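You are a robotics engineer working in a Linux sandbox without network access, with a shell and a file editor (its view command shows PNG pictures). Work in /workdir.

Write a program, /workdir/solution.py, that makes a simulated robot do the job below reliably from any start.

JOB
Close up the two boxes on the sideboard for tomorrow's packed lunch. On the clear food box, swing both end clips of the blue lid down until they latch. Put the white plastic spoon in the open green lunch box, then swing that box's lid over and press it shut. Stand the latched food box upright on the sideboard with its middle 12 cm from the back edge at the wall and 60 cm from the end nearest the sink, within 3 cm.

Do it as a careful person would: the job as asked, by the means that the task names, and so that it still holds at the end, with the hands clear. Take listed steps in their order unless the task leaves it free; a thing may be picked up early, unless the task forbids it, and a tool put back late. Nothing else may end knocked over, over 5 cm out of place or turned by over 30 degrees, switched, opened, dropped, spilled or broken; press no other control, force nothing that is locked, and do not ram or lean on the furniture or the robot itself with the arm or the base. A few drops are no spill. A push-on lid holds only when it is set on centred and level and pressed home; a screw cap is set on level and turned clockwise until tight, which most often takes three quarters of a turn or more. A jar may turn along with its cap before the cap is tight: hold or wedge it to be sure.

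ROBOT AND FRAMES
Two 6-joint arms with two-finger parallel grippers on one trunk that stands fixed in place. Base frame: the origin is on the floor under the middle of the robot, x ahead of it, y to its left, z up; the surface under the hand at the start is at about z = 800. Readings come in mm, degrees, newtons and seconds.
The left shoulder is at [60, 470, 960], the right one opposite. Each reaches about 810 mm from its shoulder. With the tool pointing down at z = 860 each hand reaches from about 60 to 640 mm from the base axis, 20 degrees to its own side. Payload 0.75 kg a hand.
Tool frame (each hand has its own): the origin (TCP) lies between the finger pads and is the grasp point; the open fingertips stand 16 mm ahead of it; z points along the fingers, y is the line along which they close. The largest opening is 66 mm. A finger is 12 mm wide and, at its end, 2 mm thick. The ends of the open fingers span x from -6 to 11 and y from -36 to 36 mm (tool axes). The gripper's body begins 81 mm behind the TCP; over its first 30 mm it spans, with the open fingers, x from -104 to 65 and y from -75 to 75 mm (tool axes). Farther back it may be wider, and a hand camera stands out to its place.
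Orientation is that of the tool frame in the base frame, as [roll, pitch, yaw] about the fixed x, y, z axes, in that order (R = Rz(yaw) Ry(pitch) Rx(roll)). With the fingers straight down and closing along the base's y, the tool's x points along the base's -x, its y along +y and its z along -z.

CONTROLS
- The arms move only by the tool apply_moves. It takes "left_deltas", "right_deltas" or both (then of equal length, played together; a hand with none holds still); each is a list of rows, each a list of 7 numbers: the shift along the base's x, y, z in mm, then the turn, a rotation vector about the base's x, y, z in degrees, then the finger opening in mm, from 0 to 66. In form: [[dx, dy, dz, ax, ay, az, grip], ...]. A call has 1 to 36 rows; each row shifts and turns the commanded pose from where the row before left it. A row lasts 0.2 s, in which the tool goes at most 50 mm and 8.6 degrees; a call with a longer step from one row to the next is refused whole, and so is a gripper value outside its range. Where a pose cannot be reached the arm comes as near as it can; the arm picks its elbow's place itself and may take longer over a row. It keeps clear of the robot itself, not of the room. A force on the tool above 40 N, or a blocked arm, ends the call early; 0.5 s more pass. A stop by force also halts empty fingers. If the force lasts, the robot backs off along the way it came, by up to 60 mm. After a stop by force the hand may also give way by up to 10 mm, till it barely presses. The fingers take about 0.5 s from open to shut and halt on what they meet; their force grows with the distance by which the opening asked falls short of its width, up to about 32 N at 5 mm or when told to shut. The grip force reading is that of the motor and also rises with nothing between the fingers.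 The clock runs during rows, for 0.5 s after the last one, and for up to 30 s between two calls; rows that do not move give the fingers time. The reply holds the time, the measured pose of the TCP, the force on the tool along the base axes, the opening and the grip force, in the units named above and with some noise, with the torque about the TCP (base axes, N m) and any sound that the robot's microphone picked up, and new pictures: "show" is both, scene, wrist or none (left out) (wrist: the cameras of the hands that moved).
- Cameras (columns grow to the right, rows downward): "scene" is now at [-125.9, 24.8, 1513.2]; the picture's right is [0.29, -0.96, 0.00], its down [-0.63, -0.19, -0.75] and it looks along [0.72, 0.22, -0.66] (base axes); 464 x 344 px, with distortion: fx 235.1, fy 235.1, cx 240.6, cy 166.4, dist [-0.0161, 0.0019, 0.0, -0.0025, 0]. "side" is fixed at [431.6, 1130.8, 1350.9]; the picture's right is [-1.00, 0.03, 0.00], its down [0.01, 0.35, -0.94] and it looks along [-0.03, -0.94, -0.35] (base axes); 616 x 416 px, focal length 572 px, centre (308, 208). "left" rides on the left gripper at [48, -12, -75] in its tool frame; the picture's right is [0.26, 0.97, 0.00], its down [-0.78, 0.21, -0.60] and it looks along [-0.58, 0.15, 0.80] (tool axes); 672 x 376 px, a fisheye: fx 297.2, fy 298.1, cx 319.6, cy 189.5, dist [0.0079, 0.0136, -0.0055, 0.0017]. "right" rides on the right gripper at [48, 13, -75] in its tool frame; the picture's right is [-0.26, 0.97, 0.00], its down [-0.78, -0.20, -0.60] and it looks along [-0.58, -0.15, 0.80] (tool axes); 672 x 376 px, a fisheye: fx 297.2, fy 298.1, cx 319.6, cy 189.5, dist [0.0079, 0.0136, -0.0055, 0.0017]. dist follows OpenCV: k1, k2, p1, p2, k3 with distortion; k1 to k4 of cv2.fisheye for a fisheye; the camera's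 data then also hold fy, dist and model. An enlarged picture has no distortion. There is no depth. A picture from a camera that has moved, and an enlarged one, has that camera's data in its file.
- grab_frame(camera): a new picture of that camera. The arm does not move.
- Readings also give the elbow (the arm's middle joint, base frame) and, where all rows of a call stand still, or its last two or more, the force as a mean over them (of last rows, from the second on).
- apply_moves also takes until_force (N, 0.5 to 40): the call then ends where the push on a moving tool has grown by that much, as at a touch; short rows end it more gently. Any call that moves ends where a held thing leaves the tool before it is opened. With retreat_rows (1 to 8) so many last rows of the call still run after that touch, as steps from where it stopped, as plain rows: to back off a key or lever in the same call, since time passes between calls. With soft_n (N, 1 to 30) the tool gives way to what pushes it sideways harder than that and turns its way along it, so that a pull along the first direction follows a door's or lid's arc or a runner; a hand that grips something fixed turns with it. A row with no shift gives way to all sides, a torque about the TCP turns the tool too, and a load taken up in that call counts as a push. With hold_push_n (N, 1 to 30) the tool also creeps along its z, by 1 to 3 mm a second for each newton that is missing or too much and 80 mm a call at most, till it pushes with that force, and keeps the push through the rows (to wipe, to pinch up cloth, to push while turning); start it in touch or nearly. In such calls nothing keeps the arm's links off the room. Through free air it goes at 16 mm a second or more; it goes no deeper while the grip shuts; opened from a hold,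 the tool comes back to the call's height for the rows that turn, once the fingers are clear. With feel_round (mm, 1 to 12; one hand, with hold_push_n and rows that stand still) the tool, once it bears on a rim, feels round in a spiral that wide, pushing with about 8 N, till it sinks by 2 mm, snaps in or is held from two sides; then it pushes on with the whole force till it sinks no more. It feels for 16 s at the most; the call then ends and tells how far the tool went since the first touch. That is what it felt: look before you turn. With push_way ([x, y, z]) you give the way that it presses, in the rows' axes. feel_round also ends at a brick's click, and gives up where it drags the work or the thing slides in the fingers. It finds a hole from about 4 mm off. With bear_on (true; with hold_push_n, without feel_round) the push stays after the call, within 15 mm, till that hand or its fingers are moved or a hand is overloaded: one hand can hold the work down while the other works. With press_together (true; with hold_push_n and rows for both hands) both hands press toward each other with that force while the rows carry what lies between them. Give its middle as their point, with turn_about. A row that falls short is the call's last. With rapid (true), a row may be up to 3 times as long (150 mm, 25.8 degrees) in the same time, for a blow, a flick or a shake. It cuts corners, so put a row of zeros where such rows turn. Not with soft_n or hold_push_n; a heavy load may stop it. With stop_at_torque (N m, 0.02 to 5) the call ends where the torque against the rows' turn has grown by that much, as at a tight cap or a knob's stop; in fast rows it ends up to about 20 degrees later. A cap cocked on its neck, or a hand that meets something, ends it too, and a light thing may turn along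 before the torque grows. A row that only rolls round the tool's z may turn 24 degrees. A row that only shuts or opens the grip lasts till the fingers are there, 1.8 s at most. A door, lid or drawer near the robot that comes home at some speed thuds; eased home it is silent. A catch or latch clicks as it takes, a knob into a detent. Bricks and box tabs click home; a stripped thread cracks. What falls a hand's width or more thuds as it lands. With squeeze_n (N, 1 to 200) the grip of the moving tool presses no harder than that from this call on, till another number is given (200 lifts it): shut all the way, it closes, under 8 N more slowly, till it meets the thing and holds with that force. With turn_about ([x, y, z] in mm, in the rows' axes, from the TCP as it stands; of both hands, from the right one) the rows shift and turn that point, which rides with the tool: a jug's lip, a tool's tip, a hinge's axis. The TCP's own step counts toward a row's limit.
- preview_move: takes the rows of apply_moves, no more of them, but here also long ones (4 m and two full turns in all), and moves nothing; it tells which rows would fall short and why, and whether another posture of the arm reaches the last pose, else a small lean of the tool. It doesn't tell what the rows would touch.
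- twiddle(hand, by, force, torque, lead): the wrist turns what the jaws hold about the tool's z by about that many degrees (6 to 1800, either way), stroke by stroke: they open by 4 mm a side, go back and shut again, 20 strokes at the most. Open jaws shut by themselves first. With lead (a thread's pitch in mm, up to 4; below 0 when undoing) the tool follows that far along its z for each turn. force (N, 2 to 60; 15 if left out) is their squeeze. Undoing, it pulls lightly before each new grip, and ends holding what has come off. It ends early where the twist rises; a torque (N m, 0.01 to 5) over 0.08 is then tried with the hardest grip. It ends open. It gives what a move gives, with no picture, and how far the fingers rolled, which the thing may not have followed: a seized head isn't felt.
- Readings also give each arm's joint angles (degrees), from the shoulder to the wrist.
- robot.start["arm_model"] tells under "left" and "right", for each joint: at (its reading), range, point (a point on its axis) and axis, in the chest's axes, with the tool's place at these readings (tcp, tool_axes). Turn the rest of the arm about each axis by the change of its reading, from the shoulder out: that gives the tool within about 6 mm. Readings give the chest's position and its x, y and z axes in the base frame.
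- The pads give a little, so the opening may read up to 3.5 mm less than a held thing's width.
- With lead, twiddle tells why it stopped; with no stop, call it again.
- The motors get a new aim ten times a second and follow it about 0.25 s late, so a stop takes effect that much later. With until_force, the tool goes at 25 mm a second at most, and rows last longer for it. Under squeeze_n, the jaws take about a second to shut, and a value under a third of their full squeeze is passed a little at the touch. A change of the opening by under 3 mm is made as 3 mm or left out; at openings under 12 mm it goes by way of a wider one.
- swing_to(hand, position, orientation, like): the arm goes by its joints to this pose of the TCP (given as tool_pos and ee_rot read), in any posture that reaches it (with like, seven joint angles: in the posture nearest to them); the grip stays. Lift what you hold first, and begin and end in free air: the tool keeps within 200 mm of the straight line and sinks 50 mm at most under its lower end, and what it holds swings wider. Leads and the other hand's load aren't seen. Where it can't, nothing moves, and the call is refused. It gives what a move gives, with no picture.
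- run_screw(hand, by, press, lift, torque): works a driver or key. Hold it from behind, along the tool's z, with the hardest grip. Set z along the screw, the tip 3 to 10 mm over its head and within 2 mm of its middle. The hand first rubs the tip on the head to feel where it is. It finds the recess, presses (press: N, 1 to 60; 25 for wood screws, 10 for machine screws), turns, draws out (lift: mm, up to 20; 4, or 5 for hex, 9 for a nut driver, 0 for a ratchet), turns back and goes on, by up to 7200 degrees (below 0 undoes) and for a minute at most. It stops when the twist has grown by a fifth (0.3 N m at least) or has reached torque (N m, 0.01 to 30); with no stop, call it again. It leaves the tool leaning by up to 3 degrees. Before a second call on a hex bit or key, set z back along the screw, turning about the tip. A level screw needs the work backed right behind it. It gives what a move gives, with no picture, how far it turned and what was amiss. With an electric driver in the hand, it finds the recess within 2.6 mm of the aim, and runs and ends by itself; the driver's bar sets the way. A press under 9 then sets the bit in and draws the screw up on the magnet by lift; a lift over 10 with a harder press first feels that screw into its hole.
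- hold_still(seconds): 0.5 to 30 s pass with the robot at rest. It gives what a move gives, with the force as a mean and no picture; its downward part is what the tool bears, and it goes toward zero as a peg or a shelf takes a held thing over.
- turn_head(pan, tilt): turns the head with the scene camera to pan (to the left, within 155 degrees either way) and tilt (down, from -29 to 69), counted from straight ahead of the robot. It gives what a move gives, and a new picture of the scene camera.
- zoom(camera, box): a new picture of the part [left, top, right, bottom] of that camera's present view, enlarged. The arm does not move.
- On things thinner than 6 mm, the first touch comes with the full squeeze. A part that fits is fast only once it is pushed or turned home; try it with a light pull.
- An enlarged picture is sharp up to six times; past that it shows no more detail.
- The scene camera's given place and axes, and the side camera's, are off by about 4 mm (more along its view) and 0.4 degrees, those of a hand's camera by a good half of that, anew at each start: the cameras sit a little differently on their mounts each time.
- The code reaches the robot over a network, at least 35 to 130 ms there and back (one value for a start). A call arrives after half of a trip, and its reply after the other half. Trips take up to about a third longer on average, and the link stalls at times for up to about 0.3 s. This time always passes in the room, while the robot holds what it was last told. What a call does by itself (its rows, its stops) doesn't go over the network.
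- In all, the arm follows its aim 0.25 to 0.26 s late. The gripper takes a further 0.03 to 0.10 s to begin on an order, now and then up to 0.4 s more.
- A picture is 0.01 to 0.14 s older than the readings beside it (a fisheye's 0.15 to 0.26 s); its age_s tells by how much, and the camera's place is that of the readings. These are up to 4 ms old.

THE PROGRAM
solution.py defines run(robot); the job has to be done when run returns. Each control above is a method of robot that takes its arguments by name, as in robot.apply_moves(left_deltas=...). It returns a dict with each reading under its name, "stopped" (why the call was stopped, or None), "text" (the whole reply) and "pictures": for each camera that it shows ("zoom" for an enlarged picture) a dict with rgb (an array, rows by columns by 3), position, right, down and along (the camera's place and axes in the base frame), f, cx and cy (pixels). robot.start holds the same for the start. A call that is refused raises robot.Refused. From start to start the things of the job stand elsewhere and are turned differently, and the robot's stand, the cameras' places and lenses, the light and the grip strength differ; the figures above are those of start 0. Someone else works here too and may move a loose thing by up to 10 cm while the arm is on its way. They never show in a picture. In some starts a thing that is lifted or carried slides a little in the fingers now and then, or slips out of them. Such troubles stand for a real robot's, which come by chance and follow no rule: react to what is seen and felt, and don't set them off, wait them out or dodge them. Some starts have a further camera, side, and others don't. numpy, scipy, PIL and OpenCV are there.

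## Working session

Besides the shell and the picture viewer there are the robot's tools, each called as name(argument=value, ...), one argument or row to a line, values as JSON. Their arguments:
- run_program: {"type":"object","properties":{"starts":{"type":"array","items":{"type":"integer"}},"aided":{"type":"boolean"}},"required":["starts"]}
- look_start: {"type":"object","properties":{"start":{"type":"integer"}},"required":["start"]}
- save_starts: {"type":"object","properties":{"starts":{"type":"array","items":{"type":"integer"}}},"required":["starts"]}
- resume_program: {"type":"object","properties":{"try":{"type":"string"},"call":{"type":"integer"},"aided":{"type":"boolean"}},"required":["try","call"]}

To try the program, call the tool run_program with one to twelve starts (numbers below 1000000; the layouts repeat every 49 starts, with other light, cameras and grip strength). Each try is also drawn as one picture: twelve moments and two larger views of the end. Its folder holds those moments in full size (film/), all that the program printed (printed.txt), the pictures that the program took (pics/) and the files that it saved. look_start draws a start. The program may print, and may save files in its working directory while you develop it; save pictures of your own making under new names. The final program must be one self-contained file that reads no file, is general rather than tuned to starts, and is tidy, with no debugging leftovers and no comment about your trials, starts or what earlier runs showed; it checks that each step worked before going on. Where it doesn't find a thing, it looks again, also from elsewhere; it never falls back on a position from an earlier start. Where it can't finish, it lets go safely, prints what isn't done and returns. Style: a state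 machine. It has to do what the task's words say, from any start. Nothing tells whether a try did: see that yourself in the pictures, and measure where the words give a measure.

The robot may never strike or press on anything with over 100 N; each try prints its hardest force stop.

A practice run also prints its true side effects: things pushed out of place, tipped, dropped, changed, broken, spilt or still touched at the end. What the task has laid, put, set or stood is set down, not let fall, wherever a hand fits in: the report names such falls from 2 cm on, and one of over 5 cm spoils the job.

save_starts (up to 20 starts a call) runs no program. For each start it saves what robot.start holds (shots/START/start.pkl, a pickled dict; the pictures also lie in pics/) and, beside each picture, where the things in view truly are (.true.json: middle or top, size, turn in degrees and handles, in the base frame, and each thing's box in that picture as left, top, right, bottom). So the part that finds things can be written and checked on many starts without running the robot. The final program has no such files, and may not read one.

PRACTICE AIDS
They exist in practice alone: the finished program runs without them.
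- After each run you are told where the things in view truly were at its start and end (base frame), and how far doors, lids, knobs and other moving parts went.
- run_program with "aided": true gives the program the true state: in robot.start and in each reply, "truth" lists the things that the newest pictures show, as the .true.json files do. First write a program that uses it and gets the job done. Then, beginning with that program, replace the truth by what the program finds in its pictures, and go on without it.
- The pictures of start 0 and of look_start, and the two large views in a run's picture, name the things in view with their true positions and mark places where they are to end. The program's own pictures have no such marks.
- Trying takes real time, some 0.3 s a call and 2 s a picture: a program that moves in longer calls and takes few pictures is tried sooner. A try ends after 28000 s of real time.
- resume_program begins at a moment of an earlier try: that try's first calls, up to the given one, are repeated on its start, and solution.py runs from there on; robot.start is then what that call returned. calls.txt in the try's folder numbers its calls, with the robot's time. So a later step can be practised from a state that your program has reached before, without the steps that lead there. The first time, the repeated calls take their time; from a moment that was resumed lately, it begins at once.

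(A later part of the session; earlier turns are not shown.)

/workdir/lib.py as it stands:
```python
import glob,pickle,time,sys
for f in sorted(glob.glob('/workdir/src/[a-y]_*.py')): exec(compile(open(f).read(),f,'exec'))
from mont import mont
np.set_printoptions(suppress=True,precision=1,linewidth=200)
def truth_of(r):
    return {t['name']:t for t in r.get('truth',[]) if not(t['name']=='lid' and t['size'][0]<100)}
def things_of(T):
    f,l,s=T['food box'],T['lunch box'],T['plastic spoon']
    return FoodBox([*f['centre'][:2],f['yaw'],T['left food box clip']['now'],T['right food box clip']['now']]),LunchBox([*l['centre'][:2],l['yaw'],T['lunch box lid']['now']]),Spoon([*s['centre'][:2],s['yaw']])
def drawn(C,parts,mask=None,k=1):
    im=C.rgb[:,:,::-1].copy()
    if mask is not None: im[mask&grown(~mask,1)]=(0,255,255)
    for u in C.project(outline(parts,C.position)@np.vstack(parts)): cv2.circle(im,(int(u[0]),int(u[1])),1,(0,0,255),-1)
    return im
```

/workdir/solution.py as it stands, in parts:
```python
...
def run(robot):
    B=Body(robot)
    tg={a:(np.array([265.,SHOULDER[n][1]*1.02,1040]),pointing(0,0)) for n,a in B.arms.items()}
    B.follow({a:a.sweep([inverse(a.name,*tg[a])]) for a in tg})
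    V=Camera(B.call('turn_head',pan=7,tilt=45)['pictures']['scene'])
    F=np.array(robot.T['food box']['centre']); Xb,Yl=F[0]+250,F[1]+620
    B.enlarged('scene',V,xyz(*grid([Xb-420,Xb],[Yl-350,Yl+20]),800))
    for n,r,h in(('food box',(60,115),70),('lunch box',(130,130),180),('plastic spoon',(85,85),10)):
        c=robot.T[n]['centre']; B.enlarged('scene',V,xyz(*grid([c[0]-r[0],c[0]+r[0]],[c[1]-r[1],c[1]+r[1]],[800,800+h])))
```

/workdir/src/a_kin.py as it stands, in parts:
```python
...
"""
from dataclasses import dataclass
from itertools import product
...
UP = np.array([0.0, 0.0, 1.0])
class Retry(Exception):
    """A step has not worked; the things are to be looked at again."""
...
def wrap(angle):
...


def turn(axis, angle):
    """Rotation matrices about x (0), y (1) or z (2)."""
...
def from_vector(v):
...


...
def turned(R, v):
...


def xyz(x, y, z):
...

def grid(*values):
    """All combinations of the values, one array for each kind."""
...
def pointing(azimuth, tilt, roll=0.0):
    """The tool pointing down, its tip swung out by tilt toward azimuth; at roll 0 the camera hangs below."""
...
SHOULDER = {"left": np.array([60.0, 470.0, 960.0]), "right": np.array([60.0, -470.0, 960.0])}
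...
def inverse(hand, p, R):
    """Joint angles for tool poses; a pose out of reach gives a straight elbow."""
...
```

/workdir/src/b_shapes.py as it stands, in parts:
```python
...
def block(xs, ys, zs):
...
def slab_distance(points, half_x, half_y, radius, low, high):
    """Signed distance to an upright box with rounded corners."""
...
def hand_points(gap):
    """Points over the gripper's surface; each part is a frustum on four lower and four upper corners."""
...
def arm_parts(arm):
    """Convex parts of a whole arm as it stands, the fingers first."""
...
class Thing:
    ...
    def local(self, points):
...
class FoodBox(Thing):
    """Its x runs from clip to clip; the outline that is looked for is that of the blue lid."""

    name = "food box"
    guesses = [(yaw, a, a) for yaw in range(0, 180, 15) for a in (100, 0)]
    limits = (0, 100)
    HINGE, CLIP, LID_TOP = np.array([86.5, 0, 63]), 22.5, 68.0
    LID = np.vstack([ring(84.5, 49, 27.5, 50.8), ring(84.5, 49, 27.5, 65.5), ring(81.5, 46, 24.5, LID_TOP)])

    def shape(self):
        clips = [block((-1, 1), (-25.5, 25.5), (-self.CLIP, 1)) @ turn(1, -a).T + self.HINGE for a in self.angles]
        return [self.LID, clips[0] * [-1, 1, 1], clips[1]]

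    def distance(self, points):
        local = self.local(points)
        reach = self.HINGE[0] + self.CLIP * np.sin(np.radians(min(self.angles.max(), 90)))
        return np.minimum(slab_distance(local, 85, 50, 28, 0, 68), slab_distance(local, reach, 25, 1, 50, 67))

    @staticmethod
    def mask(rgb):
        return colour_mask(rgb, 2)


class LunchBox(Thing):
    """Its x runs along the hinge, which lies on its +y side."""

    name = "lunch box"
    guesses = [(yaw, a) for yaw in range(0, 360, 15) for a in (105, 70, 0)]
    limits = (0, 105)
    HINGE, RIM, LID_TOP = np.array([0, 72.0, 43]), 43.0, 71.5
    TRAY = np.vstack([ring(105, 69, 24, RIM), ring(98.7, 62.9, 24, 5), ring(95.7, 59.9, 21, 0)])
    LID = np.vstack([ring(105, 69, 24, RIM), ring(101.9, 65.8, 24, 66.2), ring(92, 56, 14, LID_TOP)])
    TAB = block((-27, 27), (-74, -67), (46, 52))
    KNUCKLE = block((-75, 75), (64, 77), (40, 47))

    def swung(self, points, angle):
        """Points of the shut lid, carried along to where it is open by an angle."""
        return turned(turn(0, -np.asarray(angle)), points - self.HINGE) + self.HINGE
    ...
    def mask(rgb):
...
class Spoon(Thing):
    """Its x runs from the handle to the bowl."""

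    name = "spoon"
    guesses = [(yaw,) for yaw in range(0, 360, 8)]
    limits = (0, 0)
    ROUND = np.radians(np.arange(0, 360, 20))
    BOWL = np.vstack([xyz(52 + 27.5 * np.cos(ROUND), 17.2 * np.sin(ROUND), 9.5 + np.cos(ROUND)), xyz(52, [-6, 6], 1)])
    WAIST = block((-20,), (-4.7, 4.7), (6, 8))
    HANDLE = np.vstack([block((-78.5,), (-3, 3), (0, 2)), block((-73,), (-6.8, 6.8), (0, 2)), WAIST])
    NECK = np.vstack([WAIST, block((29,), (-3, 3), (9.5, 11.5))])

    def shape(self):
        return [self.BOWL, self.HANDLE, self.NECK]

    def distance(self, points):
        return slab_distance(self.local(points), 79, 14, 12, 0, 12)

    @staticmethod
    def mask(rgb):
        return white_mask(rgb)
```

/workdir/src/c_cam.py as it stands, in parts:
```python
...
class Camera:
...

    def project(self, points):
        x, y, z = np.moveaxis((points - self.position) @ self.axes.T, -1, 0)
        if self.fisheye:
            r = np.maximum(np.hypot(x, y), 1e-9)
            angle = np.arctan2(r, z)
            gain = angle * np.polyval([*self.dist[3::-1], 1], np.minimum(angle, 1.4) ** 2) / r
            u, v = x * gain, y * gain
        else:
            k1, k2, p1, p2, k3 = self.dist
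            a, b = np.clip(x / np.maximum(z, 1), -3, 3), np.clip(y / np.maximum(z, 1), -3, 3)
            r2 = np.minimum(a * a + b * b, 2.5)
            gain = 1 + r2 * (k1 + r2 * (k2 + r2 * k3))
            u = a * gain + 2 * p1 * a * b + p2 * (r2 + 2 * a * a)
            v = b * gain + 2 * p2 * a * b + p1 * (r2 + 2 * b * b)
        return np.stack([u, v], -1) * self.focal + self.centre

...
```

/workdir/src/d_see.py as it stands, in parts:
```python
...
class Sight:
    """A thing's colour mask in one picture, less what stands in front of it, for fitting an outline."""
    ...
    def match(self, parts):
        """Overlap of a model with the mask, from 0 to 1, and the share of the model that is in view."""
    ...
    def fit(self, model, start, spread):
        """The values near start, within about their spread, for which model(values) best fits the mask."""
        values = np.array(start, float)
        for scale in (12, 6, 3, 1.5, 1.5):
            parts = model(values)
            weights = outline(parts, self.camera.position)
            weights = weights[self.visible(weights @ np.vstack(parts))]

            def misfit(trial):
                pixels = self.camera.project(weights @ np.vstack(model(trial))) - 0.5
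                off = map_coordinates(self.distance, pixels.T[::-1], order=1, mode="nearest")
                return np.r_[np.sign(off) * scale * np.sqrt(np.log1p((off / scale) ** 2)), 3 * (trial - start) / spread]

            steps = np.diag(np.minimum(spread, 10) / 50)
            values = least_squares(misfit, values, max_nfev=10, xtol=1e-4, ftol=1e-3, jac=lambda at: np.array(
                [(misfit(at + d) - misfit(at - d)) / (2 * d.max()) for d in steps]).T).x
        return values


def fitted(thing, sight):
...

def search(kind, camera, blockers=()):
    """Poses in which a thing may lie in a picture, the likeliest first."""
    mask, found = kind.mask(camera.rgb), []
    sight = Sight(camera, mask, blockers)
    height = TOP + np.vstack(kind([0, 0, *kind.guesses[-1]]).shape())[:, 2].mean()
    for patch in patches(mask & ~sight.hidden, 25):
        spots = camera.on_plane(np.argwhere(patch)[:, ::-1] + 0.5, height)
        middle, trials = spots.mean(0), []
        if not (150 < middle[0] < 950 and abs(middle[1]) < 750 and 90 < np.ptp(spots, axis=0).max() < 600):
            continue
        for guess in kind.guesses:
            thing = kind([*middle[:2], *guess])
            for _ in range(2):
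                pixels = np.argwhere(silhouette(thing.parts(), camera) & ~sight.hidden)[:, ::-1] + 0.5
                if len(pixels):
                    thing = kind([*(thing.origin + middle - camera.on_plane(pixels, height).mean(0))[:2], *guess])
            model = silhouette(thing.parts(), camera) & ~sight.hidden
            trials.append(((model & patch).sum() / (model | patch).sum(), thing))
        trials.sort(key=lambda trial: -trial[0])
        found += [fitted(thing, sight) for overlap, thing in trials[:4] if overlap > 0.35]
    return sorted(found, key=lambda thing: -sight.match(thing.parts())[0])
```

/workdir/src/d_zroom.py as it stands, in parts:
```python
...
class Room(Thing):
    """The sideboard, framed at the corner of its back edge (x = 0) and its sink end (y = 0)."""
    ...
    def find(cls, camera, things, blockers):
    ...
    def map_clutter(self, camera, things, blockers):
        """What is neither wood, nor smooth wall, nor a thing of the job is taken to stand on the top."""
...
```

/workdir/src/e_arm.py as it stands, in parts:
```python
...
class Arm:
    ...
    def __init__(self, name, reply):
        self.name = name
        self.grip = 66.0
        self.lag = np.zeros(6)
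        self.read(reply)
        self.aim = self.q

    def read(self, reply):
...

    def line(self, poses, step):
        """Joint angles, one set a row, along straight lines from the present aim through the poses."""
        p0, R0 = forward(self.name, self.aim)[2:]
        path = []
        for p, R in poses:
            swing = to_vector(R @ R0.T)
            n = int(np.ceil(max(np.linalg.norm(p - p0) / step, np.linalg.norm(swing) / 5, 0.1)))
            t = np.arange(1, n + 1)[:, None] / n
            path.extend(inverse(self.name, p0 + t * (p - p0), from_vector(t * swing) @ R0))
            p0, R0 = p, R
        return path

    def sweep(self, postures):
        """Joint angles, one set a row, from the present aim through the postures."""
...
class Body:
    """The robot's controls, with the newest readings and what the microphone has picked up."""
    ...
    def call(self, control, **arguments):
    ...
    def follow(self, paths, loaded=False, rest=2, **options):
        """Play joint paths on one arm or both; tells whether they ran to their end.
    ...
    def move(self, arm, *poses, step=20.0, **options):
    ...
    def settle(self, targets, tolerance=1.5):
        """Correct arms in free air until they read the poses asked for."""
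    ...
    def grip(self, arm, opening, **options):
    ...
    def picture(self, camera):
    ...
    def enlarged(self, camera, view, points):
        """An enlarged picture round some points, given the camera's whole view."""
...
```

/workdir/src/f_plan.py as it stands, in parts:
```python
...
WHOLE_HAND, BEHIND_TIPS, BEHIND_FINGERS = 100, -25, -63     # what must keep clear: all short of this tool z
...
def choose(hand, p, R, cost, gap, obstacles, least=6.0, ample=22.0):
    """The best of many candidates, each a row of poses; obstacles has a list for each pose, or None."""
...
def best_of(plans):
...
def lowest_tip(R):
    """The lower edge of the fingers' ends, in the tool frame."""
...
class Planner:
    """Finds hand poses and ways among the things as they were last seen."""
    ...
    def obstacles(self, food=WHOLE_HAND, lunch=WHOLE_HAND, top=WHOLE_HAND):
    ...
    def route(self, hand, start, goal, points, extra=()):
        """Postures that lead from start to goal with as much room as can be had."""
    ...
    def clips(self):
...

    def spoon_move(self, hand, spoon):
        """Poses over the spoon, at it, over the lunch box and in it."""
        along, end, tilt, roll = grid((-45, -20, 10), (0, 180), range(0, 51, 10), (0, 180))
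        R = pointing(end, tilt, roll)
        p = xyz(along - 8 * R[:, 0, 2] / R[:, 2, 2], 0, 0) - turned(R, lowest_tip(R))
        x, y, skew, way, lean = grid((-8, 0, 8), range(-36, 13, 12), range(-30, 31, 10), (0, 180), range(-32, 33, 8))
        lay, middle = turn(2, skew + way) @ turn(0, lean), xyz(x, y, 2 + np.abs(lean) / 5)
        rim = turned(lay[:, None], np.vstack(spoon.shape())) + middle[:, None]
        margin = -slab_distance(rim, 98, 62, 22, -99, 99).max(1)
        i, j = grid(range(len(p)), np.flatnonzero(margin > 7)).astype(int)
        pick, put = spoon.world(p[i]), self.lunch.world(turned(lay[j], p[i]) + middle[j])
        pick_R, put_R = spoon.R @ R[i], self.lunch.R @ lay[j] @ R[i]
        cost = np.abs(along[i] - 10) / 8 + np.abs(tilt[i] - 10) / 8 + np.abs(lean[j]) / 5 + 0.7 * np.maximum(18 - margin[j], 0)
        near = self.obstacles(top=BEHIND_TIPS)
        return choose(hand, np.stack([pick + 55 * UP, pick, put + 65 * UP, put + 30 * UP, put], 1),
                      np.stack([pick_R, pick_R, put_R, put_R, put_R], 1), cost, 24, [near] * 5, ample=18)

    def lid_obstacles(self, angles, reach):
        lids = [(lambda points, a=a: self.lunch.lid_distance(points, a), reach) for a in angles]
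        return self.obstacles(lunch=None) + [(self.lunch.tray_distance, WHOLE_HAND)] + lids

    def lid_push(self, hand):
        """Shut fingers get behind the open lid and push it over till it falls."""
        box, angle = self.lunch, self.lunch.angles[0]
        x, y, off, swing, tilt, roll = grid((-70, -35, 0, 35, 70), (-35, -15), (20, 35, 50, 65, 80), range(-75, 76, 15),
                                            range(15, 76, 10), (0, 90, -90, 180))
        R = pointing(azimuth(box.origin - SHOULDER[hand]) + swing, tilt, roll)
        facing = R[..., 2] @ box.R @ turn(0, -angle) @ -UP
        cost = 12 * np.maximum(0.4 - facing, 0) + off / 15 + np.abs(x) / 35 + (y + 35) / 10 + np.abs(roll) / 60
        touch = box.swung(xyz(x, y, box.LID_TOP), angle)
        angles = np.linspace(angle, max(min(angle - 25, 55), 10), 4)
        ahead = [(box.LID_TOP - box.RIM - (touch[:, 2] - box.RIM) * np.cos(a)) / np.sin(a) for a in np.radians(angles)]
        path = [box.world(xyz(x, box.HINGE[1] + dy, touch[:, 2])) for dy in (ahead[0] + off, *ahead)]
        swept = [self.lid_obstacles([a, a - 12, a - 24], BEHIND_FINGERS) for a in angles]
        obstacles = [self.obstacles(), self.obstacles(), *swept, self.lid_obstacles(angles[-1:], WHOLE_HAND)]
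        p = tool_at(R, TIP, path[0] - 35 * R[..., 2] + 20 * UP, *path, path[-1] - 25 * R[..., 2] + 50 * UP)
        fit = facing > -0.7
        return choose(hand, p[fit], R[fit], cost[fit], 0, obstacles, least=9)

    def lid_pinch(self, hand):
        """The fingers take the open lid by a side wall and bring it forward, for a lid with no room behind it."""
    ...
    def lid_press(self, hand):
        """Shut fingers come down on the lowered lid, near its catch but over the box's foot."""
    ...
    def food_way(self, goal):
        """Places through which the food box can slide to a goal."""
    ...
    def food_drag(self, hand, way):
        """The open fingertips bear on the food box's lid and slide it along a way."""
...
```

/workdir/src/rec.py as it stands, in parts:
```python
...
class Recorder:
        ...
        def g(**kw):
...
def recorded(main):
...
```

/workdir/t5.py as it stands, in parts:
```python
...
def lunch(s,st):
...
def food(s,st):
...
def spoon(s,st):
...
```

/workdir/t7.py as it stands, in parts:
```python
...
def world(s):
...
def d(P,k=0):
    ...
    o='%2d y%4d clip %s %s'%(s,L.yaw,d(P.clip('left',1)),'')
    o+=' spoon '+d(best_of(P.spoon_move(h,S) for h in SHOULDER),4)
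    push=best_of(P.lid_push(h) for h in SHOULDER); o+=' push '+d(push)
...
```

```bash
cd /workdir; python3 - <<'EOF'
s=open('src/f_plan.py').read()
a=s.index("    def spoon_move"); b=s.index("    def lid_obstacles")
s=s[:a]+'''    def spoon_pick(self, hand, spoon, grasp):
        """Poses over the spoon and at it; a grasp is a place along it and the tool's axes in its frame."""
        along, axes = grasp
        lean = np.array([0.0, -8, 8, -16, 16])
        R = turn(0, lean) @ axes
        p = spoon.world(xyz(along - 8 * axes[0, 2] / axes[2, 2], 0, np.abs(lean) / 6) - turned(R, lowest_tip(R)))
        R = spoon.R @ R
        cost = np.abs(lean) / 3 + abs(along - 10) / 8 + 7 * abs(axes[0, 2])
        return choose(hand, np.stack([p - 55 * R[..., 2], p], 1), R, cost, 24, [self.obstacles(top=BEHIND_TIPS)] * 2, ample=18)

    def spoon_put(self, hand, grasp):
        """Poses over the lunch box and down in it, where the spoon or the fingers meet its floor."""
        along, axes = grasp
        x, y, skew, way, lean, pitch = grid((-8, 0, 8), range(-36, 13, 12), range(-30, 31, 10), (0, 180),
                                            range(-32, 33, 8), (-12, -6, 0, 6, 12))
        lay = turn(2, skew + way) @ turn(1, pitch) @ turn(0, lean)
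        tips = np.array([along - 8 * axes[0, 2] / axes[2, 2], 0, 0])
        held = turned(lay[:, None], np.vstack([Spoon.BOWL, Spoon.HANDLE, tips]))
        middle = xyz(x, y, 2 - held[..., 2].min(1))
        margin = -slab_distance(held + middle[:, None], 98, 62, 22, -99, 99).max(1)
        cost = np.abs(lean) / 5 + np.abs(pitch) / 2 + 0.7 * np.maximum(18 - margin, 0)
        p = self.lunch.world(middle + turned(lay, tips - axes @ lowest_tip(axes)))
        p, fit = np.stack([p + 65 * UP, p + 30 * UP, p], 1), margin > 7
        return choose(hand, p[fit], self.lunch.R @ lay[fit] @ axes, cost[fit], 20, [self.obstacles(top=BEHIND_TIPS)] * 3, ample=18)

    def spoon_move(self, spoon):
        """The grasp that suits both ends of the spoon's way best, with the plan for taking it."""
        grasps = [(along, pointing(*angles)) for along, *angles in grid((10, -20, -45), (0, 180), range(0, 51, 10), (0, 180)).T]
        picks = [(plan, grasp) for grasp in grasps for hand in SHOULDER if (plan := self.spoon_pick(hand, spoon, grasp))]
        best = (-np.inf, None, None)
        for pick, grasp in sorted(picks, key=lambda pair: -pair[0].score):
            put = pick.score > best[0] and self.spoon_put(pick.hand, grasp)
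            if put and min(pick.score, put.score + 3) > best[0]:
                best = (min(pick.score, put.score + 3), pick, grasp)
        return best[1:]

'''+s[b:]
s=s.replace("(-35, -15), (20, 35","(-47, -35, -15), (20, 35").replace("(y + 35) / 10","np.abs(y + 32) / 5")
open('src/f_plan.py','w').write(s)
s=open('t7.py').read()
s=s.replace("o+=' spoon '+d(best_of(P.spoon_move(h,S) for h in SHOULDER),4)","pk,g=P.spoon_move(S); o+=' pick '+d(pk)+' put '+d(pk and P.spoon_put(pk.hand,g))+(' %3d'%g[0] if g else '')")
open('t7.py','w').write(s)
EOF
python3 t7.py 0 1 2 4 5 8 9 13 25 29 31 32 35
```

```text
 0 y -87 clip l 35 c19( -90,45)  pick l 34 c18( -20, 0) put l 34 c18( 113, 0)  10 push    --------       pinch l 23 c 9(   3,60) then l  7 c10( -44,45) 3s
 1 y-102 clip l 19 c14( -65,50)  pick l 33 c18( 118,10) put l 29 c18( -35,26)  10 push    --------       pinch l 13 c 6( -12,40) then    --------       2s
 2 y -89 clip l 34 c19( -90,45)  pick l 34 c18( -67, 0) put l 32 c18(   1, 8)  10 push    --------       pinch l 24 c 9(   1,40) then l 19 c20( -54,35) 2s
 4 y -20 clip l 19 c14( -65,50)  pick l 30 c18(-160,30) put l 28 c18( -20,28)  10 push l 34 c22( -71,65) 3s
 5 y  80 clip    --------        pick l 26 c18(  12,25) put l 26 c16( -80,26)  10 push l 35 c22(  30,75) 2s
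 8 y  90 clip    --------        pick l 24 c18(  30,43) put l 28 c18(-100,28)  10 push l 35 c22(  38,65) 2s
 9 y  86 clip l 20 c 9( -95,30)  pick l 15 c18( -10,25) put l 34 c18(-104,20)  10 push l 35 c22(  36,75) 1s
13 y 152 clip    --------        pick l 32 c18( -62,20) put l 17 c17( -24,36)  10 push l 32 c22(  -4,75) 2s
25 y  64 clip l 18 c15( -60,45)  pick l 29 c18(  63,21) put l 13 c10( -38,24)  10 push l 35 c22(  16,75) 4s
29 y  88 clip l  4 c 7( -45,35)  pick l 26 c18(  22,25) put l 22 c14( -65,27)  10 push l 35 c22(  28,75) 2s
31 y-102 clip l 34 c19( -90,40)  pick l 34 c18( -71, 0) put l 34 c18(  98, 0)  10 push    --------       pinch l 24 c 9( -12,40) then l 17 c22( -17,35) 3s
32 y  96 clip    --------        pick l 24 c18( -81,30) put l 30 c17( -84,24) -45 push l 35 c22(  27,75) 2s
35 y -91 clip l 31 c17( -80,45)  pick l 33 c18( -65,10) put l 30 c18( -44,19)  10 push    --------       pinch l 18 c 9(  -1,40) then l 12 c10( -64,65) 3s
```

```bash
cd /workdir; python3 - <<'EOF'
s=open('src/d_see.py').read()
s=s.replace("for scale in (12, 6, 3, 1.5, 1.5):","for scale in (20, 10, 5, 2.5, 1.5, 1.5):")
s=s.replace('''def search(kind, camera, blockers=()):
    """Poses in which a thing may lie in a picture, the likeliest first."""''','''def search(kind, camera, blockers=(), yaw=None):
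    """Poses in which a thing may lie in a picture, the likeliest first; given a yaw, only those near it."""''')
s=s.replace("        for guess in kind.guesses:\n","        for guess in kind.guesses:\n            if yaw is not None and abs(wrap(guess[0] - yaw)) > 60:\n                continue\n")
open('src/d_see.py','w').write(s)
s=open('src/c_cam.py').read()
s=s.replace('''    def project(self''','''    def corrected(self, about, error):
        """This picture as taken by a hand that stands off its reading by a shift and a turn."""
        camera, R = copy(self), from_vector(error[3:])
        camera.position, camera.axes = about + error[:3] + R @ (self.position - about), self.axes @ R.T
        return camera

    def project(self''')
open('src/c_cam.py','w').write(s)
s=open('src/a_kin.py').read()
s=s.replace("from dataclasses","from copy import copy\nfrom dataclasses")
open('src/a_kin.py','w').write(s)
EOF
cat > src/g_job.py <<'EOF'

# ---------------------------------------------------------------- the job

PARKED = {hand: (xyz(265, 1.02 * at[1], 1040), pointing(0, 0)) for hand, at in SHOULDER.items()}


def note(*words):
    print(*words)


class Job:
    """The state machine. Each state looks first, then either hands over or does its work and comes round again."""

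    def __init__(self, robot):
        self.body = Body(robot)
        self.arms = self.body.arms
        self.room = self.food = self.lunch = self.spoon = None
        self.held = None
        self.lid_angles = ()
        self.latched = 0
        self.packed = self.shut = False

    # ------------------------------------------------------------ looking

    def blockers(self, camera, kind=None):
        """The arms, and the boxes that stand nearer to a camera than the thing of this kind."""
        parts = [part for arm in self.arms.values() for part in arm_parts(arm)]
        things = sorted((thing for thing in (self.food, self.lunch, self.spoon) if thing),
                        key=lambda thing: np.linalg.norm(thing.origin - camera.position))
        for thing in things if kind in map(type, things) else ():
            if type(thing) is kind:
                break
            parts += thing.parts()
        return parts

    def locate(self, kind, known, view):
        """Find a thing in the scene camera's view and measure it in an enlarged picture."""
        for yaw in ([known.yaw] if known and kind is LunchBox else []) + [None]:
            blockers = self.blockers(view)
            for guess in search(kind, view, blockers, yaw)[:1]:
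                close = self.body.enlarged("scene", view, np.vstack(guess.parts()))
                sight = Sight(close, kind.mask(close.rgb), self.blockers(view, kind))
                thing = fitted(guess, sight)
                overlap, shown = sight.match(thing.parts())
                note("seen", kind.name, thing.state, "%.2f %.2f" % (overlap, shown))
                if overlap > kind.least_overlap and shown > 0.4:
                    return thing
        raise Retry(f"the {kind.name} is not to be seen")

    def look(self, spoon=False):
        self.park()
        view = self.body.picture("scene")
        self.food = self.locate(FoodBox, self.food, view)
        self.lunch = self.locate(LunchBox, self.lunch, view)
        self.lid_angles = ()
        if spoon:
            self.spoon = self.locate(Spoon, self.spoon, view)
        return view

    def hand_error(self, arm, thing):
        """How far a hand truly stands off its reading, as shift and turn, from its own camera's view of a thing."""
        camera = self.body.picture(arm.name)
        other = [part for each in self.arms.values() if each is not arm for part in arm_parts(each)]
        held = [] if self.held is None else [self.held @ arm.R.T + arm.p]
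        sight = Sight(camera, thing.mask(camera.rgb), arm_parts(arm)[:4] + other + held)
        parts = thing.parts()

        def model(error):
            return [(part - arm.p - error[:3]) @ from_vector(error[3:]) + arm.p for part in parts]

        error = sight.fit(model, arm.error, np.array([12.0, 12, 12, 3, 3, 3]))
        overlap, shown = sight.match(model(error))
        note("align", arm.name, thing.name, error, "%.2f %.2f" % (overlap, shown), arm.q.round())
        if overlap < thing.least_overlap - 0.05 or np.linalg.norm(error[:3]) > 35:
            raise Retry(f"the {thing.name} is not where it was")
        arm.error = error
        return camera.corrected(arm.p, error)

    # ------------------------------------------------------------ moving

    def planner(self):
        return Planner(self.room, self.food, self.lunch)

    def travel(self, goals):
        """Take arms through free air to poses."""
        lids = [LunchBox([*self.lunch.state[:3], angle]) for angle in self.lid_angles]
        paths = {}
        for arm, pose in goals.items():
            points = hand_points(arm.grip) if self.held is None else np.vstack([hand_points(8), self.held])
            paths[arm] = arm.sweep(self.planner().route(arm.name, arm.q, inverse(arm.name, *pose), points, lids))
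            arm.error = np.zeros(6)
        if not self.body.follow(paths):
            raise Retry("an arm was stopped on its way")

    def park(self):
        away = {arm: PARKED[hand] for hand, arm in self.arms.items() if np.linalg.norm(arm.p - PARKED[hand][0]) > 40}
        if away and self.room:
            self.travel(away)
        elif away:
            self.body.follow({arm: arm.line([(xyz(215, arm.p[1], min(arm.p[2], 1070)), arm.R), pose], 30)
                              for arm, pose in away.items()})

    def approach(self, thing, opening, *plans):
        """Bring hands to their plans' first poses, as their cameras see them against a thing."""
        arms = [self.arms[plan.hand] for plan in plans]
        for arm in arms:
            arm.grip = float(opening)
        self.travel({arm: plan.poses[0] for arm, plan in zip(arms, plans)})
        for _ in range(2):
            self.body.settle({arm: arm.command(plan.poses[0]) for arm, plan in zip(arms, plans)}, 3)
            for arm in arms:
                self.hand_error(arm, thing)
        return arms

    # ------------------------------------------------------------ states

    def survey(self):
        self.park()
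        self.body.call("turn_head", pan=7, tilt=45)
        view = self.look(spoon=True)
        things = [self.food, self.lunch, self.spoon]
        room = Room.find(view, things, self.blockers(view))
        if room is None:
            raise Retry("the sideboard's edges are not to be seen")
        close = self.body.enlarged("scene", view, room.world(block((-400, 0), (-720, 0), (0,))))
        room = Room.find(close, things, self.blockers(view)) or room
        room.map_clutter(view, things, self.blockers(view))
        self.room = room
        note("room", room.state, room.goal())
        return self.latch_clips

    def slide_food_box(self, goal):
        planner = self.planner()
        way = planner.food_way(goal)
        plan = way and best_of(planner.food_drag(hand, way) for hand in SHOULDER)
        if not plan:
            raise Retry("the food box cannot be slid there")
        arm, = self.approach(self.food, 50, plan)
        first, *others = [arm.command(pose) for pose in plan.poses[1:-1]]
        self.body.move(arm, (first[0] + 4 * UP, first[1]))
        bear = dict(hold_push_n=7, push_way=[0, 0, -1])
        self.body.follow({arm: []}, rest=7, **bear)
        self.body.move(arm, *[(p + (arm.p - first[0]) * UP, R) for p, R in others], step=8, **bear)
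        self.food = FoodBox([*goal[:2], *self.food.state[2:]])
        self.body.move(arm, (arm.p + 55 * UP, arm.R))

    def latch_clips(self):
        self.look()
        if self.latched >= 2:
            return self.pack_spoon
        plans = self.planner().clips()
        if not plans or min(plan.score for plan in plans) < 24:
            place = self.planner().latching_place()
            note("make room", place - self.food.origin)
            if np.linalg.norm(place - self.food.origin) > 10:
                self.slide_food_box(place)
                return self.latch_clips
        arms = self.approach(self.food, 0, *plans)
        poses = {arm: [arm.command(pose) for pose in plan.poses] for arm, plan in zip(arms, plans)}
        for stage in (1, 2):
            self.body.follow({arm: arm.line([poses[arm][stage]], 10) for arm in arms})
            self.body.settle({arm: poses[arm][stage] for arm in arms})
        clicks = self.body.clicks
        self.body.follow({arm: arm.line([poses[arm][3]], 4) for arm in arms}, loaded=True)
        for force in (15, 22, 30):
            self.body.follow({arm: [] for arm in arms}, rest=12, hold_push_n=force, press_together=True)
            if self.latched + self.body.clicks - clicks >= 2:
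                break
        self.latched += self.body.clicks - clicks
        self.body.follow({arm: arm.line([(arm.p + (poses[arm][2][0] - poses[arm][3][0]) * 2, arm.R), poses[arm][0]], 12)
                          for arm in arms})
        return self.latch_clips

    def pack_spoon(self):
        if self.packed:
            return self.swing_lid
        self.look(spoon=True)
        pick, grasp = self.planner().spoon_move(self.spoon)
        if not pick:
            raise Retry("the spoon cannot be brought into the lunch box")
        arm, = self.approach(self.spoon, 28, pick)
        over, (p, R) = map(arm.command, pick.poses)
        self.body.move(arm, (p + 12 * UP, R))
        self.body.settle({arm: (p + 12 * UP, R)})
        self.body.move(arm, (p - 3 * UP, R), step=5, loaded=True)
        self.body.grip(arm, 0)
        self.body.move(arm, over, step=12)
        if arm.gap < 1.5:
            raise Retry("the fingers have missed the spoon")
        self.held = (np.vstack(self.spoon.parts()) - pick.poses[1][0]) @ pick.poses[1][1]
        put = self.planner().spoon_put(arm.name, grasp)
        self.approach(self.lunch, 0, put)
        if arm.gap < 1.5:
            raise Retry("the spoon has slipped from the fingers")
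        over, low, down = map(arm.command, put.poses)
        self.body.move(arm, low, step=12)
        self.body.settle({arm: low})
        self.body.move(arm, down, step=8, loaded=True)
        self.body.grip(arm, 20)
        self.held = None
        self.body.move(arm, low, over, step=12)
        camera = self.hand_error(arm, self.lunch)
        self.packed = True
        return self.pack_spoon

    def swing_lid(self):
        self.look()
        angle = self.lunch.angles[0]
        if angle < 15:
            return self.press_lid
        planner = self.planner()
        push = best_of(planner.lid_push(hand) for hand in SHOULDER)
        pinch = best_of(planner.lid_pinch(hand) for hand in SHOULDER) if not push or push.score < 15 else None
        if pinch and (angle > 90 or not push):
            arm, = self.approach(self.lunch, 36, pinch)
            over, at, *arc, back = map(arm.command, pinch.poses)
            self.body.settle({arm: over})
            self.body.move(arm, at, step=12)
            self.body.settle({arm: at})
            self.body.grip(arm, 0, squeeze_n=3)
            self.body.move(arm, *[(p + 3 * UP, R) for p, R in arc], step=7)
            self.body.grip(arm, 36, squeeze_n=200)
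            self.body.move(arm, back, step=12)
        elif push:
            arm, = self.approach(self.lunch, 0, push)
            over, behind, *sweep, back = map(arm.command, push.poses)
            self.body.move(arm, behind, step=12)
            self.body.settle({arm: behind})
            self.body.move(arm, *sweep, back, step=8)
        else:
            raise Retry("the lunch box's lid is out of reach")
        self.lid_angles = np.linspace(0, angle, 6)
        return self.swing_lid

    def press_lid(self):
        if self.shut:
            return self.stand_food_box
        plan = best_of(self.planner().lid_press(hand) for hand in SHOULDER)
        arm, = self.approach(self.lunch, 0, plan)
        over, near, _ = map(arm.command, plan.poses)
        self.body.move(arm, near)
        self.body.settle({arm: near})
        clicks = self.body.clicks
        for force in (12, 20, 30):
            self.body.follow({arm: []}, rest=12, hold_push_n=force, push_way=[0, 0, -1])
            if self.body.clicks > clicks:
                self.shut = True
                break
        self.body.move(arm, over)
        return self.swing_lid

    def stand_food_box(self):
        self.look()
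        goal = self.room.goal()
        note("off", goal - self.food.origin)
        if np.linalg.norm(goal - self.food.origin) < 10:
            return None
        self.slide_food_box(goal)
        return self.stand_food_box

    def run(self):
        state, turns = self.survey, 0
        while state and turns < 16:
            turns += 1
            note("==", state.__name__)
            try:
                state = state()
            except Retry as trouble:
                note("RETRY", trouble)
                return


def run(robot):
    Job(robot).run()
EOF
python3 - <<'EOF'
s=open('/workdir/src/b_shapes.py').read()
s=s.replace('''    limits = (0, 100)\n''','''    limits, least_overlap = (0, 100), 0.88\n''').replace('''    limits = (0, 105)\n''','''    limits, least_overlap = (0, 105), 0.88\n''').replace('''    limits = (0, 0)\n''','''    limits, least_overlap = (0, 0), 0.72\n''')
open('/workdir/src/b_shapes.py','w').write(s)
s=open('/workdir/src/e_arm.py').read()
s=s.replace("        self.lag = np.zeros(6)\n","        self.lag = np.zeros(6)\n        self.error = np.zeros(6)\n")
s=s.replace('''    def line(self''','''    def command(self, pose):
        """The reading at which the hand truly has a pose, by the error that its camera last showed."""
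        return pose[0] - self.error[:3], from_vector(self.error[3:]).T @ pose[1]

    def line(self''')
open('/workdir/src/e_arm.py','w').write(s)
s=open('/workdir/src/f_plan.py').read()
s=s.replace('''    def spoon_pick''','''    def latching_place(self):
        """The nearest place for the food box at which both hands get at its clips well."""
        best = (-np.inf, self.food.origin)
        for shift in sorted(xyz(*grid(range(-120, 31, 30), range(-120, 121, 30)), 0), key=np.linalg.norm):
            place, cost = self.food.origin + shift, np.linalg.norm(shift) / 12
            if 30 - cost < best[0]:
                break
            if self.room.local(place)[0] > 90 - Room.DEPTH and (not shift.any() or self.food_way(place)):
                plans = Planner(self.room, FoodBox([*place[:2], *self.food.state[2:]]), self.lunch).clips()
                if plans and (worth := min(30, *(plan.score for plan in plans)) - cost) > best[0]:
                    best = (worth, place)
        return best[1]

    def spoon_pick''')
open('/workdir/src/f_plan.py','w').write(s)
EOF
cat > build.sh <<'EOF'
#!/bin/bash
cd /workdir
cat src/[a-y]_*.py > solution.py
if [ "$1" != final ]; then cat src/rec.py >> solution.py; echo "run=recorded(run)" >> solution.py; [ -n "$2" ] && cat $2 >> solution.py; fi
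python3 -c "import ast;ast.parse(open('solution.py').read())"
EOF
chmod +x build.sh; ./build.sh; ls src
```

```text
a_kin.py
b_shapes.py
c_cam.py
d_see.py
d_zroom.py
e_arm.py
f_plan.py
g_job.py
rec.py
```

run_program(
  starts=[22],
  aided=true,
)

```text
start 22: the program ran to its end; ended at 80 s after 57 calls; force stops 0; side effects: none; picture: runs/012_start22/film.png
truly, at the start (base frame, mm): left food box clip middle [450.0, -217.0, 863.0], turned to 100.0 degrees (shut 0.0, open 100.0); right food box clip middle [450.0, -23.0, 863.0], turned to 100.0 degrees (shut 0.0, open 100.0); plastic spoon middle [351.0, 136.0, 806.0], turned -120.0 degrees; lunch box middle [548.0, 138.0, 821.0], turned 27.0 degrees; lunch box lid middle [497.0, 237.0, 910.0], turned to 105.0 degrees (shut 0.0, open 105.0); food box middle [450.0, -120.0, 830.0], turned 90.0 degrees; sideboard top top [488.0, -200.0, 800.0], turned -90.0 degrees; lid middle [450.0, -120.0, 859.0], turned 90.0 degrees
truly, at the end (base frame, mm): left food box clip middle [451.0, -201.0, 852.0], turned to 0.0 degrees (shut 0.0, open 100.0); right food box clip middle [460.0, -31.0, 852.0], turned to 0.0 degrees (shut 0.0, open 100.0); plastic spoon middle [557.0, 125.0, 810.0], turned -171.0 degrees; lunch box middle [551.0, 132.0, 822.0], turned 27.0 degrees; lunch box lid middle [500.0, 231.0, 910.0], turned to 105.0 degrees (shut 0.0, open 105.0); food box middle [456.0, -116.0, 830.0], turned 87.0 degrees; sideboard top top [488.0, -200.0, 800.0], turned -90.0 degrees; lid middle [456.0, -116.0, 859.0], turned 87.0 degrees; cereal bowl middle [600.0, 420.0, 834.0], turned 90.0 degrees; lid middle [598.0, -500.0, 907.0], turned -95.0 degrees; tea tin middle [598.0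, -500.0, 856.0], turned -95.0 degrees; napkin middle [449.0, -721.0, 801.0], its own corners [[297.0, -581.0, 801.0], [309.0, -862.0, 802.0], [592.0, -856.0, 801.0], [581.0, -574.0, 801.0]], 100% lying open; fragrant rice box middle [598.0, -360.0, 885.0], turned -90.0 degrees; top sideboard drawer middle [422.0, -200.0, 630.0], slid to 0.0 (shut 0.0, open 308.0); dial middle [640.0, -620.0, 848.0], turned to 0.0 degrees (shut 0.0, open 355.0)
truly, parts that move: left food box clip turns from 0 (shut) to 100 (open) degrees: 100 at the start, -0 to 100 on the way, 0 at the end; right food box clip turns from 0 (shut) to 100 (open) degrees: 100 at the start, -0 to 100 on the way, 0 at the end; lunch box lid turns from 0 (shut) to 105 (open) degrees: 105 at the start, 105 to 105 on the way, 105 at the end; kettle switch turns from 0 (shut) to 14 (open) degrees: 0 at the start, 0 to 0 on the way, 0 at the end; dial turns from 0 (shut) to 355 (open) degrees: 0 at the start, 0 to 0 on the way, 0 at the end; top sideboard drawer slides from 0 (shut) to 308 (open) mm: 0 at the start, 0 to 0 on the way, 0 at the end; left sideboard door turns from 0 (shut) to 108 (open) degrees: 0 at the start, 0 to 0 on the way, 0 at the end
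```

```bash
cd /workdir; cat runs/012_start22/out.txt | grep -v "zoom\|grab_frame" | cut -c1-220
```

```text
== survey
#1 t4 l17 [264,481,1042] F[-2,-1,1] g66 r17 [264,-480,1042] F[1,2,8] g66 | F[450,-120,830] y90 t0 L[548,138,821] y27 t0 S[351,136,806] y-120 t0 c100.0 c100.0 LL105.0
#2 turn_head {'pan': 7, 'tilt': 45}
seen food box [ 454.8 -123.7   90.   100.    97.8] 0.99 1.00
seen lunch box [552.5 134.5  27.3 105. ] 0.98 1.00
seen spoon [354.9 134.2 240.4] 0.96 1.00
room [699.  499.6   0.1] [ 580.  -100.6  800. ]
== latch_clips
seen food box [ 454.8 -123.6   89.9  100.    97.5] 0.99 1.00
seen lunch box [552.5 134.6  27.2 105. ] 0.98 1.00
#11 t15 l25 [455,-5,906] F[-19,15,1] g0 r25 [453,-241,910] F[-14,-5,3] g0 | F[450,-120,830] y90 t0 L[548,138,821] y27 t0 S[351,136,806] y-120 t0 c100.0 c100.0 LL105.0
#12 t16 l3 [454,-8,907] F[0,0,-7] g0 r3 [454,-241,911] F[-2,0,-8] g0 | F[450,-120,830] y90 t0 L[548,138,821] y27 t0 S[351,136,806] y-120 t0 c100.0 c100.0 LL105.0
#13 t17 l3 [454,-7,914] F[19,-18,-3] g0 r3 [455,-242,914] F[-2,-1,-9] g0 | F[450,-120,830] y90 t0 L[548,138,821] y27 t0 S[351,136,806] y-120 t0 c100.0 c100.0 LL105.0
align left food box [-0.9 -8.9 -8.8  5.6 -2.6 -1.8] 0.95 0.36 [-41.  51.  55. -38.  51.  67.]
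align right food box [-0.  -5.3  1.7 -4.3 -0.8 -0.5] 0.94 0.39 [  12.   31.   93.   54.   59. -108.]
#16 t19 l4 [457,2,925] F[18,-15,-3] g0 r4 [455,-236,916] F[4,3,5] g0 | F[450,-120,830] y90 t0 L[548,138,821] y27 t0 S[351,136,806] y-120 t0 c100.0 c100.0 LL105.0
#17 t21 r3 [454,-236,912] F[-17,-2,1] g0 | F[450,-120,830] y90 t0 L[548,138,821] y27 t0 S[351,136,806] y-120 t0 c100.0 c100.0 LL105.0
align left food box [ -2.2 -10.5  -7.7   6.5  -2.6  -2.4] 0.97 0.47 [-39.  49.  60. -47.  50.  72.]
align right food box [ 3.  -4.2  2.6 -5.7 -0.1  1.8] 0.96 0.44 [  12.   32.   94.   59.   60. -113.]
#20 t23 l6 [457,0,898] F[3,-2,5] g0 r6 [452,-233,878] F[2,0,6] g0 | F[450,-120,830] y90 t0 L[548,138,821] y27 t0 S[351,136,806] y-120 t0 c76.0 c100.0 LL105.0
#21 t24 l3 [456,0,890] F[-17,14,3] g0 | F[450,-120,830] y90 t0 L[548,138,821] y27 t0 S[351,136,806] y-120 t0 c75.5 c88.6 LL105.0
#22 t26 l5 [457,0,862] F[3,-1,5] g0 r5 [450,-232,851] F[2,0,5] g0 | F[450,-121,830] y90 t0 L[548,138,821] y27 t0 S[351,136,806] y-120 t0 c24.7 c42.6 LL105.0
#23 t27 r3 [452,-232,851] F[-10,-2,4] g0 | F[450,-121,830] y90 t0 L[548,138,821] y27 t0 S[351,136,806] y-120 t0 c24.7 c42.6 LL105.0
#24 t29 l6 [456,-12,860] F[-15,15,3] g0 r6 [452,-222,850] F[-14,-5,4] g0 | F[450,-117,834] y90 t1 L[548,138,821] y27 t0 S[351,136,806] y-120 t0 c10.7 c10.7 LL105.0
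#25 t32 l12 [471,-18,855] F[-20,32,6] g0 r12 [462,-219,848] F[-13,-22,4] g0 hold_push_n=15 press_together=True | F[462,-119,830] y88 t0 L[548,138,821] y27 t0 S[351,136,806] y-120 t0 c-0.0 c-0.0 LL105.0
   ! heard: click, click
#26 t35 l11 [444,-13,920] F[-1,1,-10] g0 r11 [444,-218,912] F[-3,-1,-10] g0 | F[456,-116,830] y87 t0 L[548,138,821] y27 t0 S[351,136,806] y-120 t0 c0.0 c0.0 LL105.0
== latch_clips
#27 t41 l24 [267,478,1059] F[0,0,7] g0 r24 [267,-478,1051] F[1,1,-10] g0 | F[456,-116,830] y87 t0 L[548,138,821] y27 t0 S[351,136,806] y-120 t0 c0.0 c0.0 LL105.0
seen food box [ 461.  -119.5   87.1   21.7    3. ] 0.98 1.00
seen lunch box [552.5 134.6  27.2 105. ] 0.98 1.00
== pack_spoon
seen food box [ 460.9 -119.6   87.1   21.4    3.4] 0.98 1.00
seen lunch box [552.4 134.7  27.2 105. ] 0.98 1.00
seen spoon [354.9 134.3 240.4] 0.96 1.00
#35 t50 l24 [340,119,866] F[-10,15,0] g28 | F[456,-116,830] y87 t0 L[548,138,821] y27 t0 S[351,136,806] y-120 t0 c0.0 c0.0 LL105.0
#36 t52 l3 [345,117,867] F[0,-1,-7] g28 | F[456,-116,830] y87 t0 L[548,138,821] y27 t0 S[351,136,806] y-120 t0 c0.0 c0.0 LL105.0
align left spoon [13.   1.   3.7 -0.  -1.1 -3.3] 0.95 0.44 [-55.  40.  75.  10.  69.  61.]
#38 t53 l3 [332,118,866] F[11,-15,-5] g28 | F[456,-116,830] y87 t0 L[548,138,821] y27 t0 S[351,136,806] y-120 t0 c0.0 c0.0 LL105.0
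align left spoon [12.1 -0.4 -0.5  0.  -1.1 -3.2] 0.96 0.54 [-56.  40.  76.   8.  70.  57.]
#40 t55 l4 [338,125,833] F[1,-2,6] g28 | F[456,-116,830] y87 t0 L[548,138,821] y27 t0 S[351,136,806] y-120 t0 c0.0 c0.0 LL105.0
#41 t56 l3 [339,126,829] F[2,-3,5] g28 | F[456,-116,830] y87 t0 L[548,138,821] y27 t0 S[351,136,806] y-120 t0 c0.0 c0.0 LL105.0
#42 t57 l3 [338,125,828] F[-9,16,1] g28 | F[456,-116,830] y87 t0 L[548,138,821] y27 t0 S[351,136,806] y-120 t0 c0.0 c0.0 LL105.0
#43 t59 l5 [338,126,816] F[0,-4,10] g28 | F[456,-116,830] y87 t0 L[548,138,821] y27 t0 S[351,136,806] y-120 t0 c0.0 c0.0 LL105.0
#44 t60 l3 [337,127,816] F[4,-10,15] g8 | F[456,-116,830] y87 t0 L[548,138,821] y27 t0 S[349,137,806] y-119 t0 c0.0 c0.0 LL105.0
#45 t62 l7 [333,117,866] F[-1,2,-10] g8 | F[456,-116,830] y87 t0 L[548,138,821] y27 t0 S[345,128,856] y-119 t1 c0.0 c0.0 LL105.0
#46 t67 l17 [543,133,884] F[-25,17,-2] g8 | F[456,-116,830] y87 t0 L[548,138,821] y27 t0 S[557,134,872] y-174 t4 c0.0 c0.0 LL105.0
align left lunch box [ 2.1  2.6  2.9  0.4 -1.2 -1.9] 0.90 0.09 [-37.  61.  34.   5.  78. 135.]
#48 t69 l3 [539,131,875] F[-4,4,2] g8 | F[456,-116,830] y87 t0 L[548,138,821] y27 t0 S[552,132,864] y-172 t5 c0.0 c0.0 LL105.0
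#49 t70 l3 [542,129,884] F[24,-18,2] g8 | F[456,-116,830] y87 t0 L[548,138,821] y27 t0 S[556,131,873] y-171 t4 c0.0 c0.0 LL105.0
#50 t71 l3 [537,132,871] F[27,-20,0] g8 | F[456,-116,830] y87 t0 L[548,138,821] y27 t0 S[551,133,860] y-172 t5 c0.0 c0.0 LL105.0
align left lunch box [ 1.6  5.3  6.4  0.5 -1.8 -3. ] 0.91 0.09 [-37.  61.  36.   6.  77. 133.]
#52 t73 l5 [540,127,850] F[5,-3,6] g8 | F[456,-116,830] y87 t0 L[548,138,821] y27 t0 S[555,129,839] y-171 t4 c0.0 c0.0 LL105.0
#53 t74 l3 [541,129,841] F[-24,19,0] g8 | F[456,-116,830] y87 t0 L[548,138,821] y27 t0 S[555,131,830] y-171 t5 c0.0 c0.0 LL105.0
#54 t76 l6 [542,127,820] F[15,-12,16] g8 | F[456,-116,830] y87 t0 L[549,137,822] y27 t0 S[556,129,810] y-171 t3 c0.0 c0.0 LL105.0
#55 t78 l3 [543,128,821] F[3,-3,13] g19 | F[456,-116,830] y87 t0 L[551,132,822] y27 t0 S[557,125,810] y-171 t0 c0.0 c0.0 LL105.0
#56 t80 l8 [541,128,868] F[-1,2,-10] g20 | F[456,-116,830] y87 t0 L[551,132,822] y27 t0 S[557,125,810] y-171 t0 c0.0 c0.0 LL105.0
align left lunch box [-1.4 13.6  9.1  0.8 -2.6 -4.5] 0.87 0.09 [-37.  64.  32.   6.  79. 132.]
== pack_spoon
== swing_lid
RETRY the left arm has no free way
```

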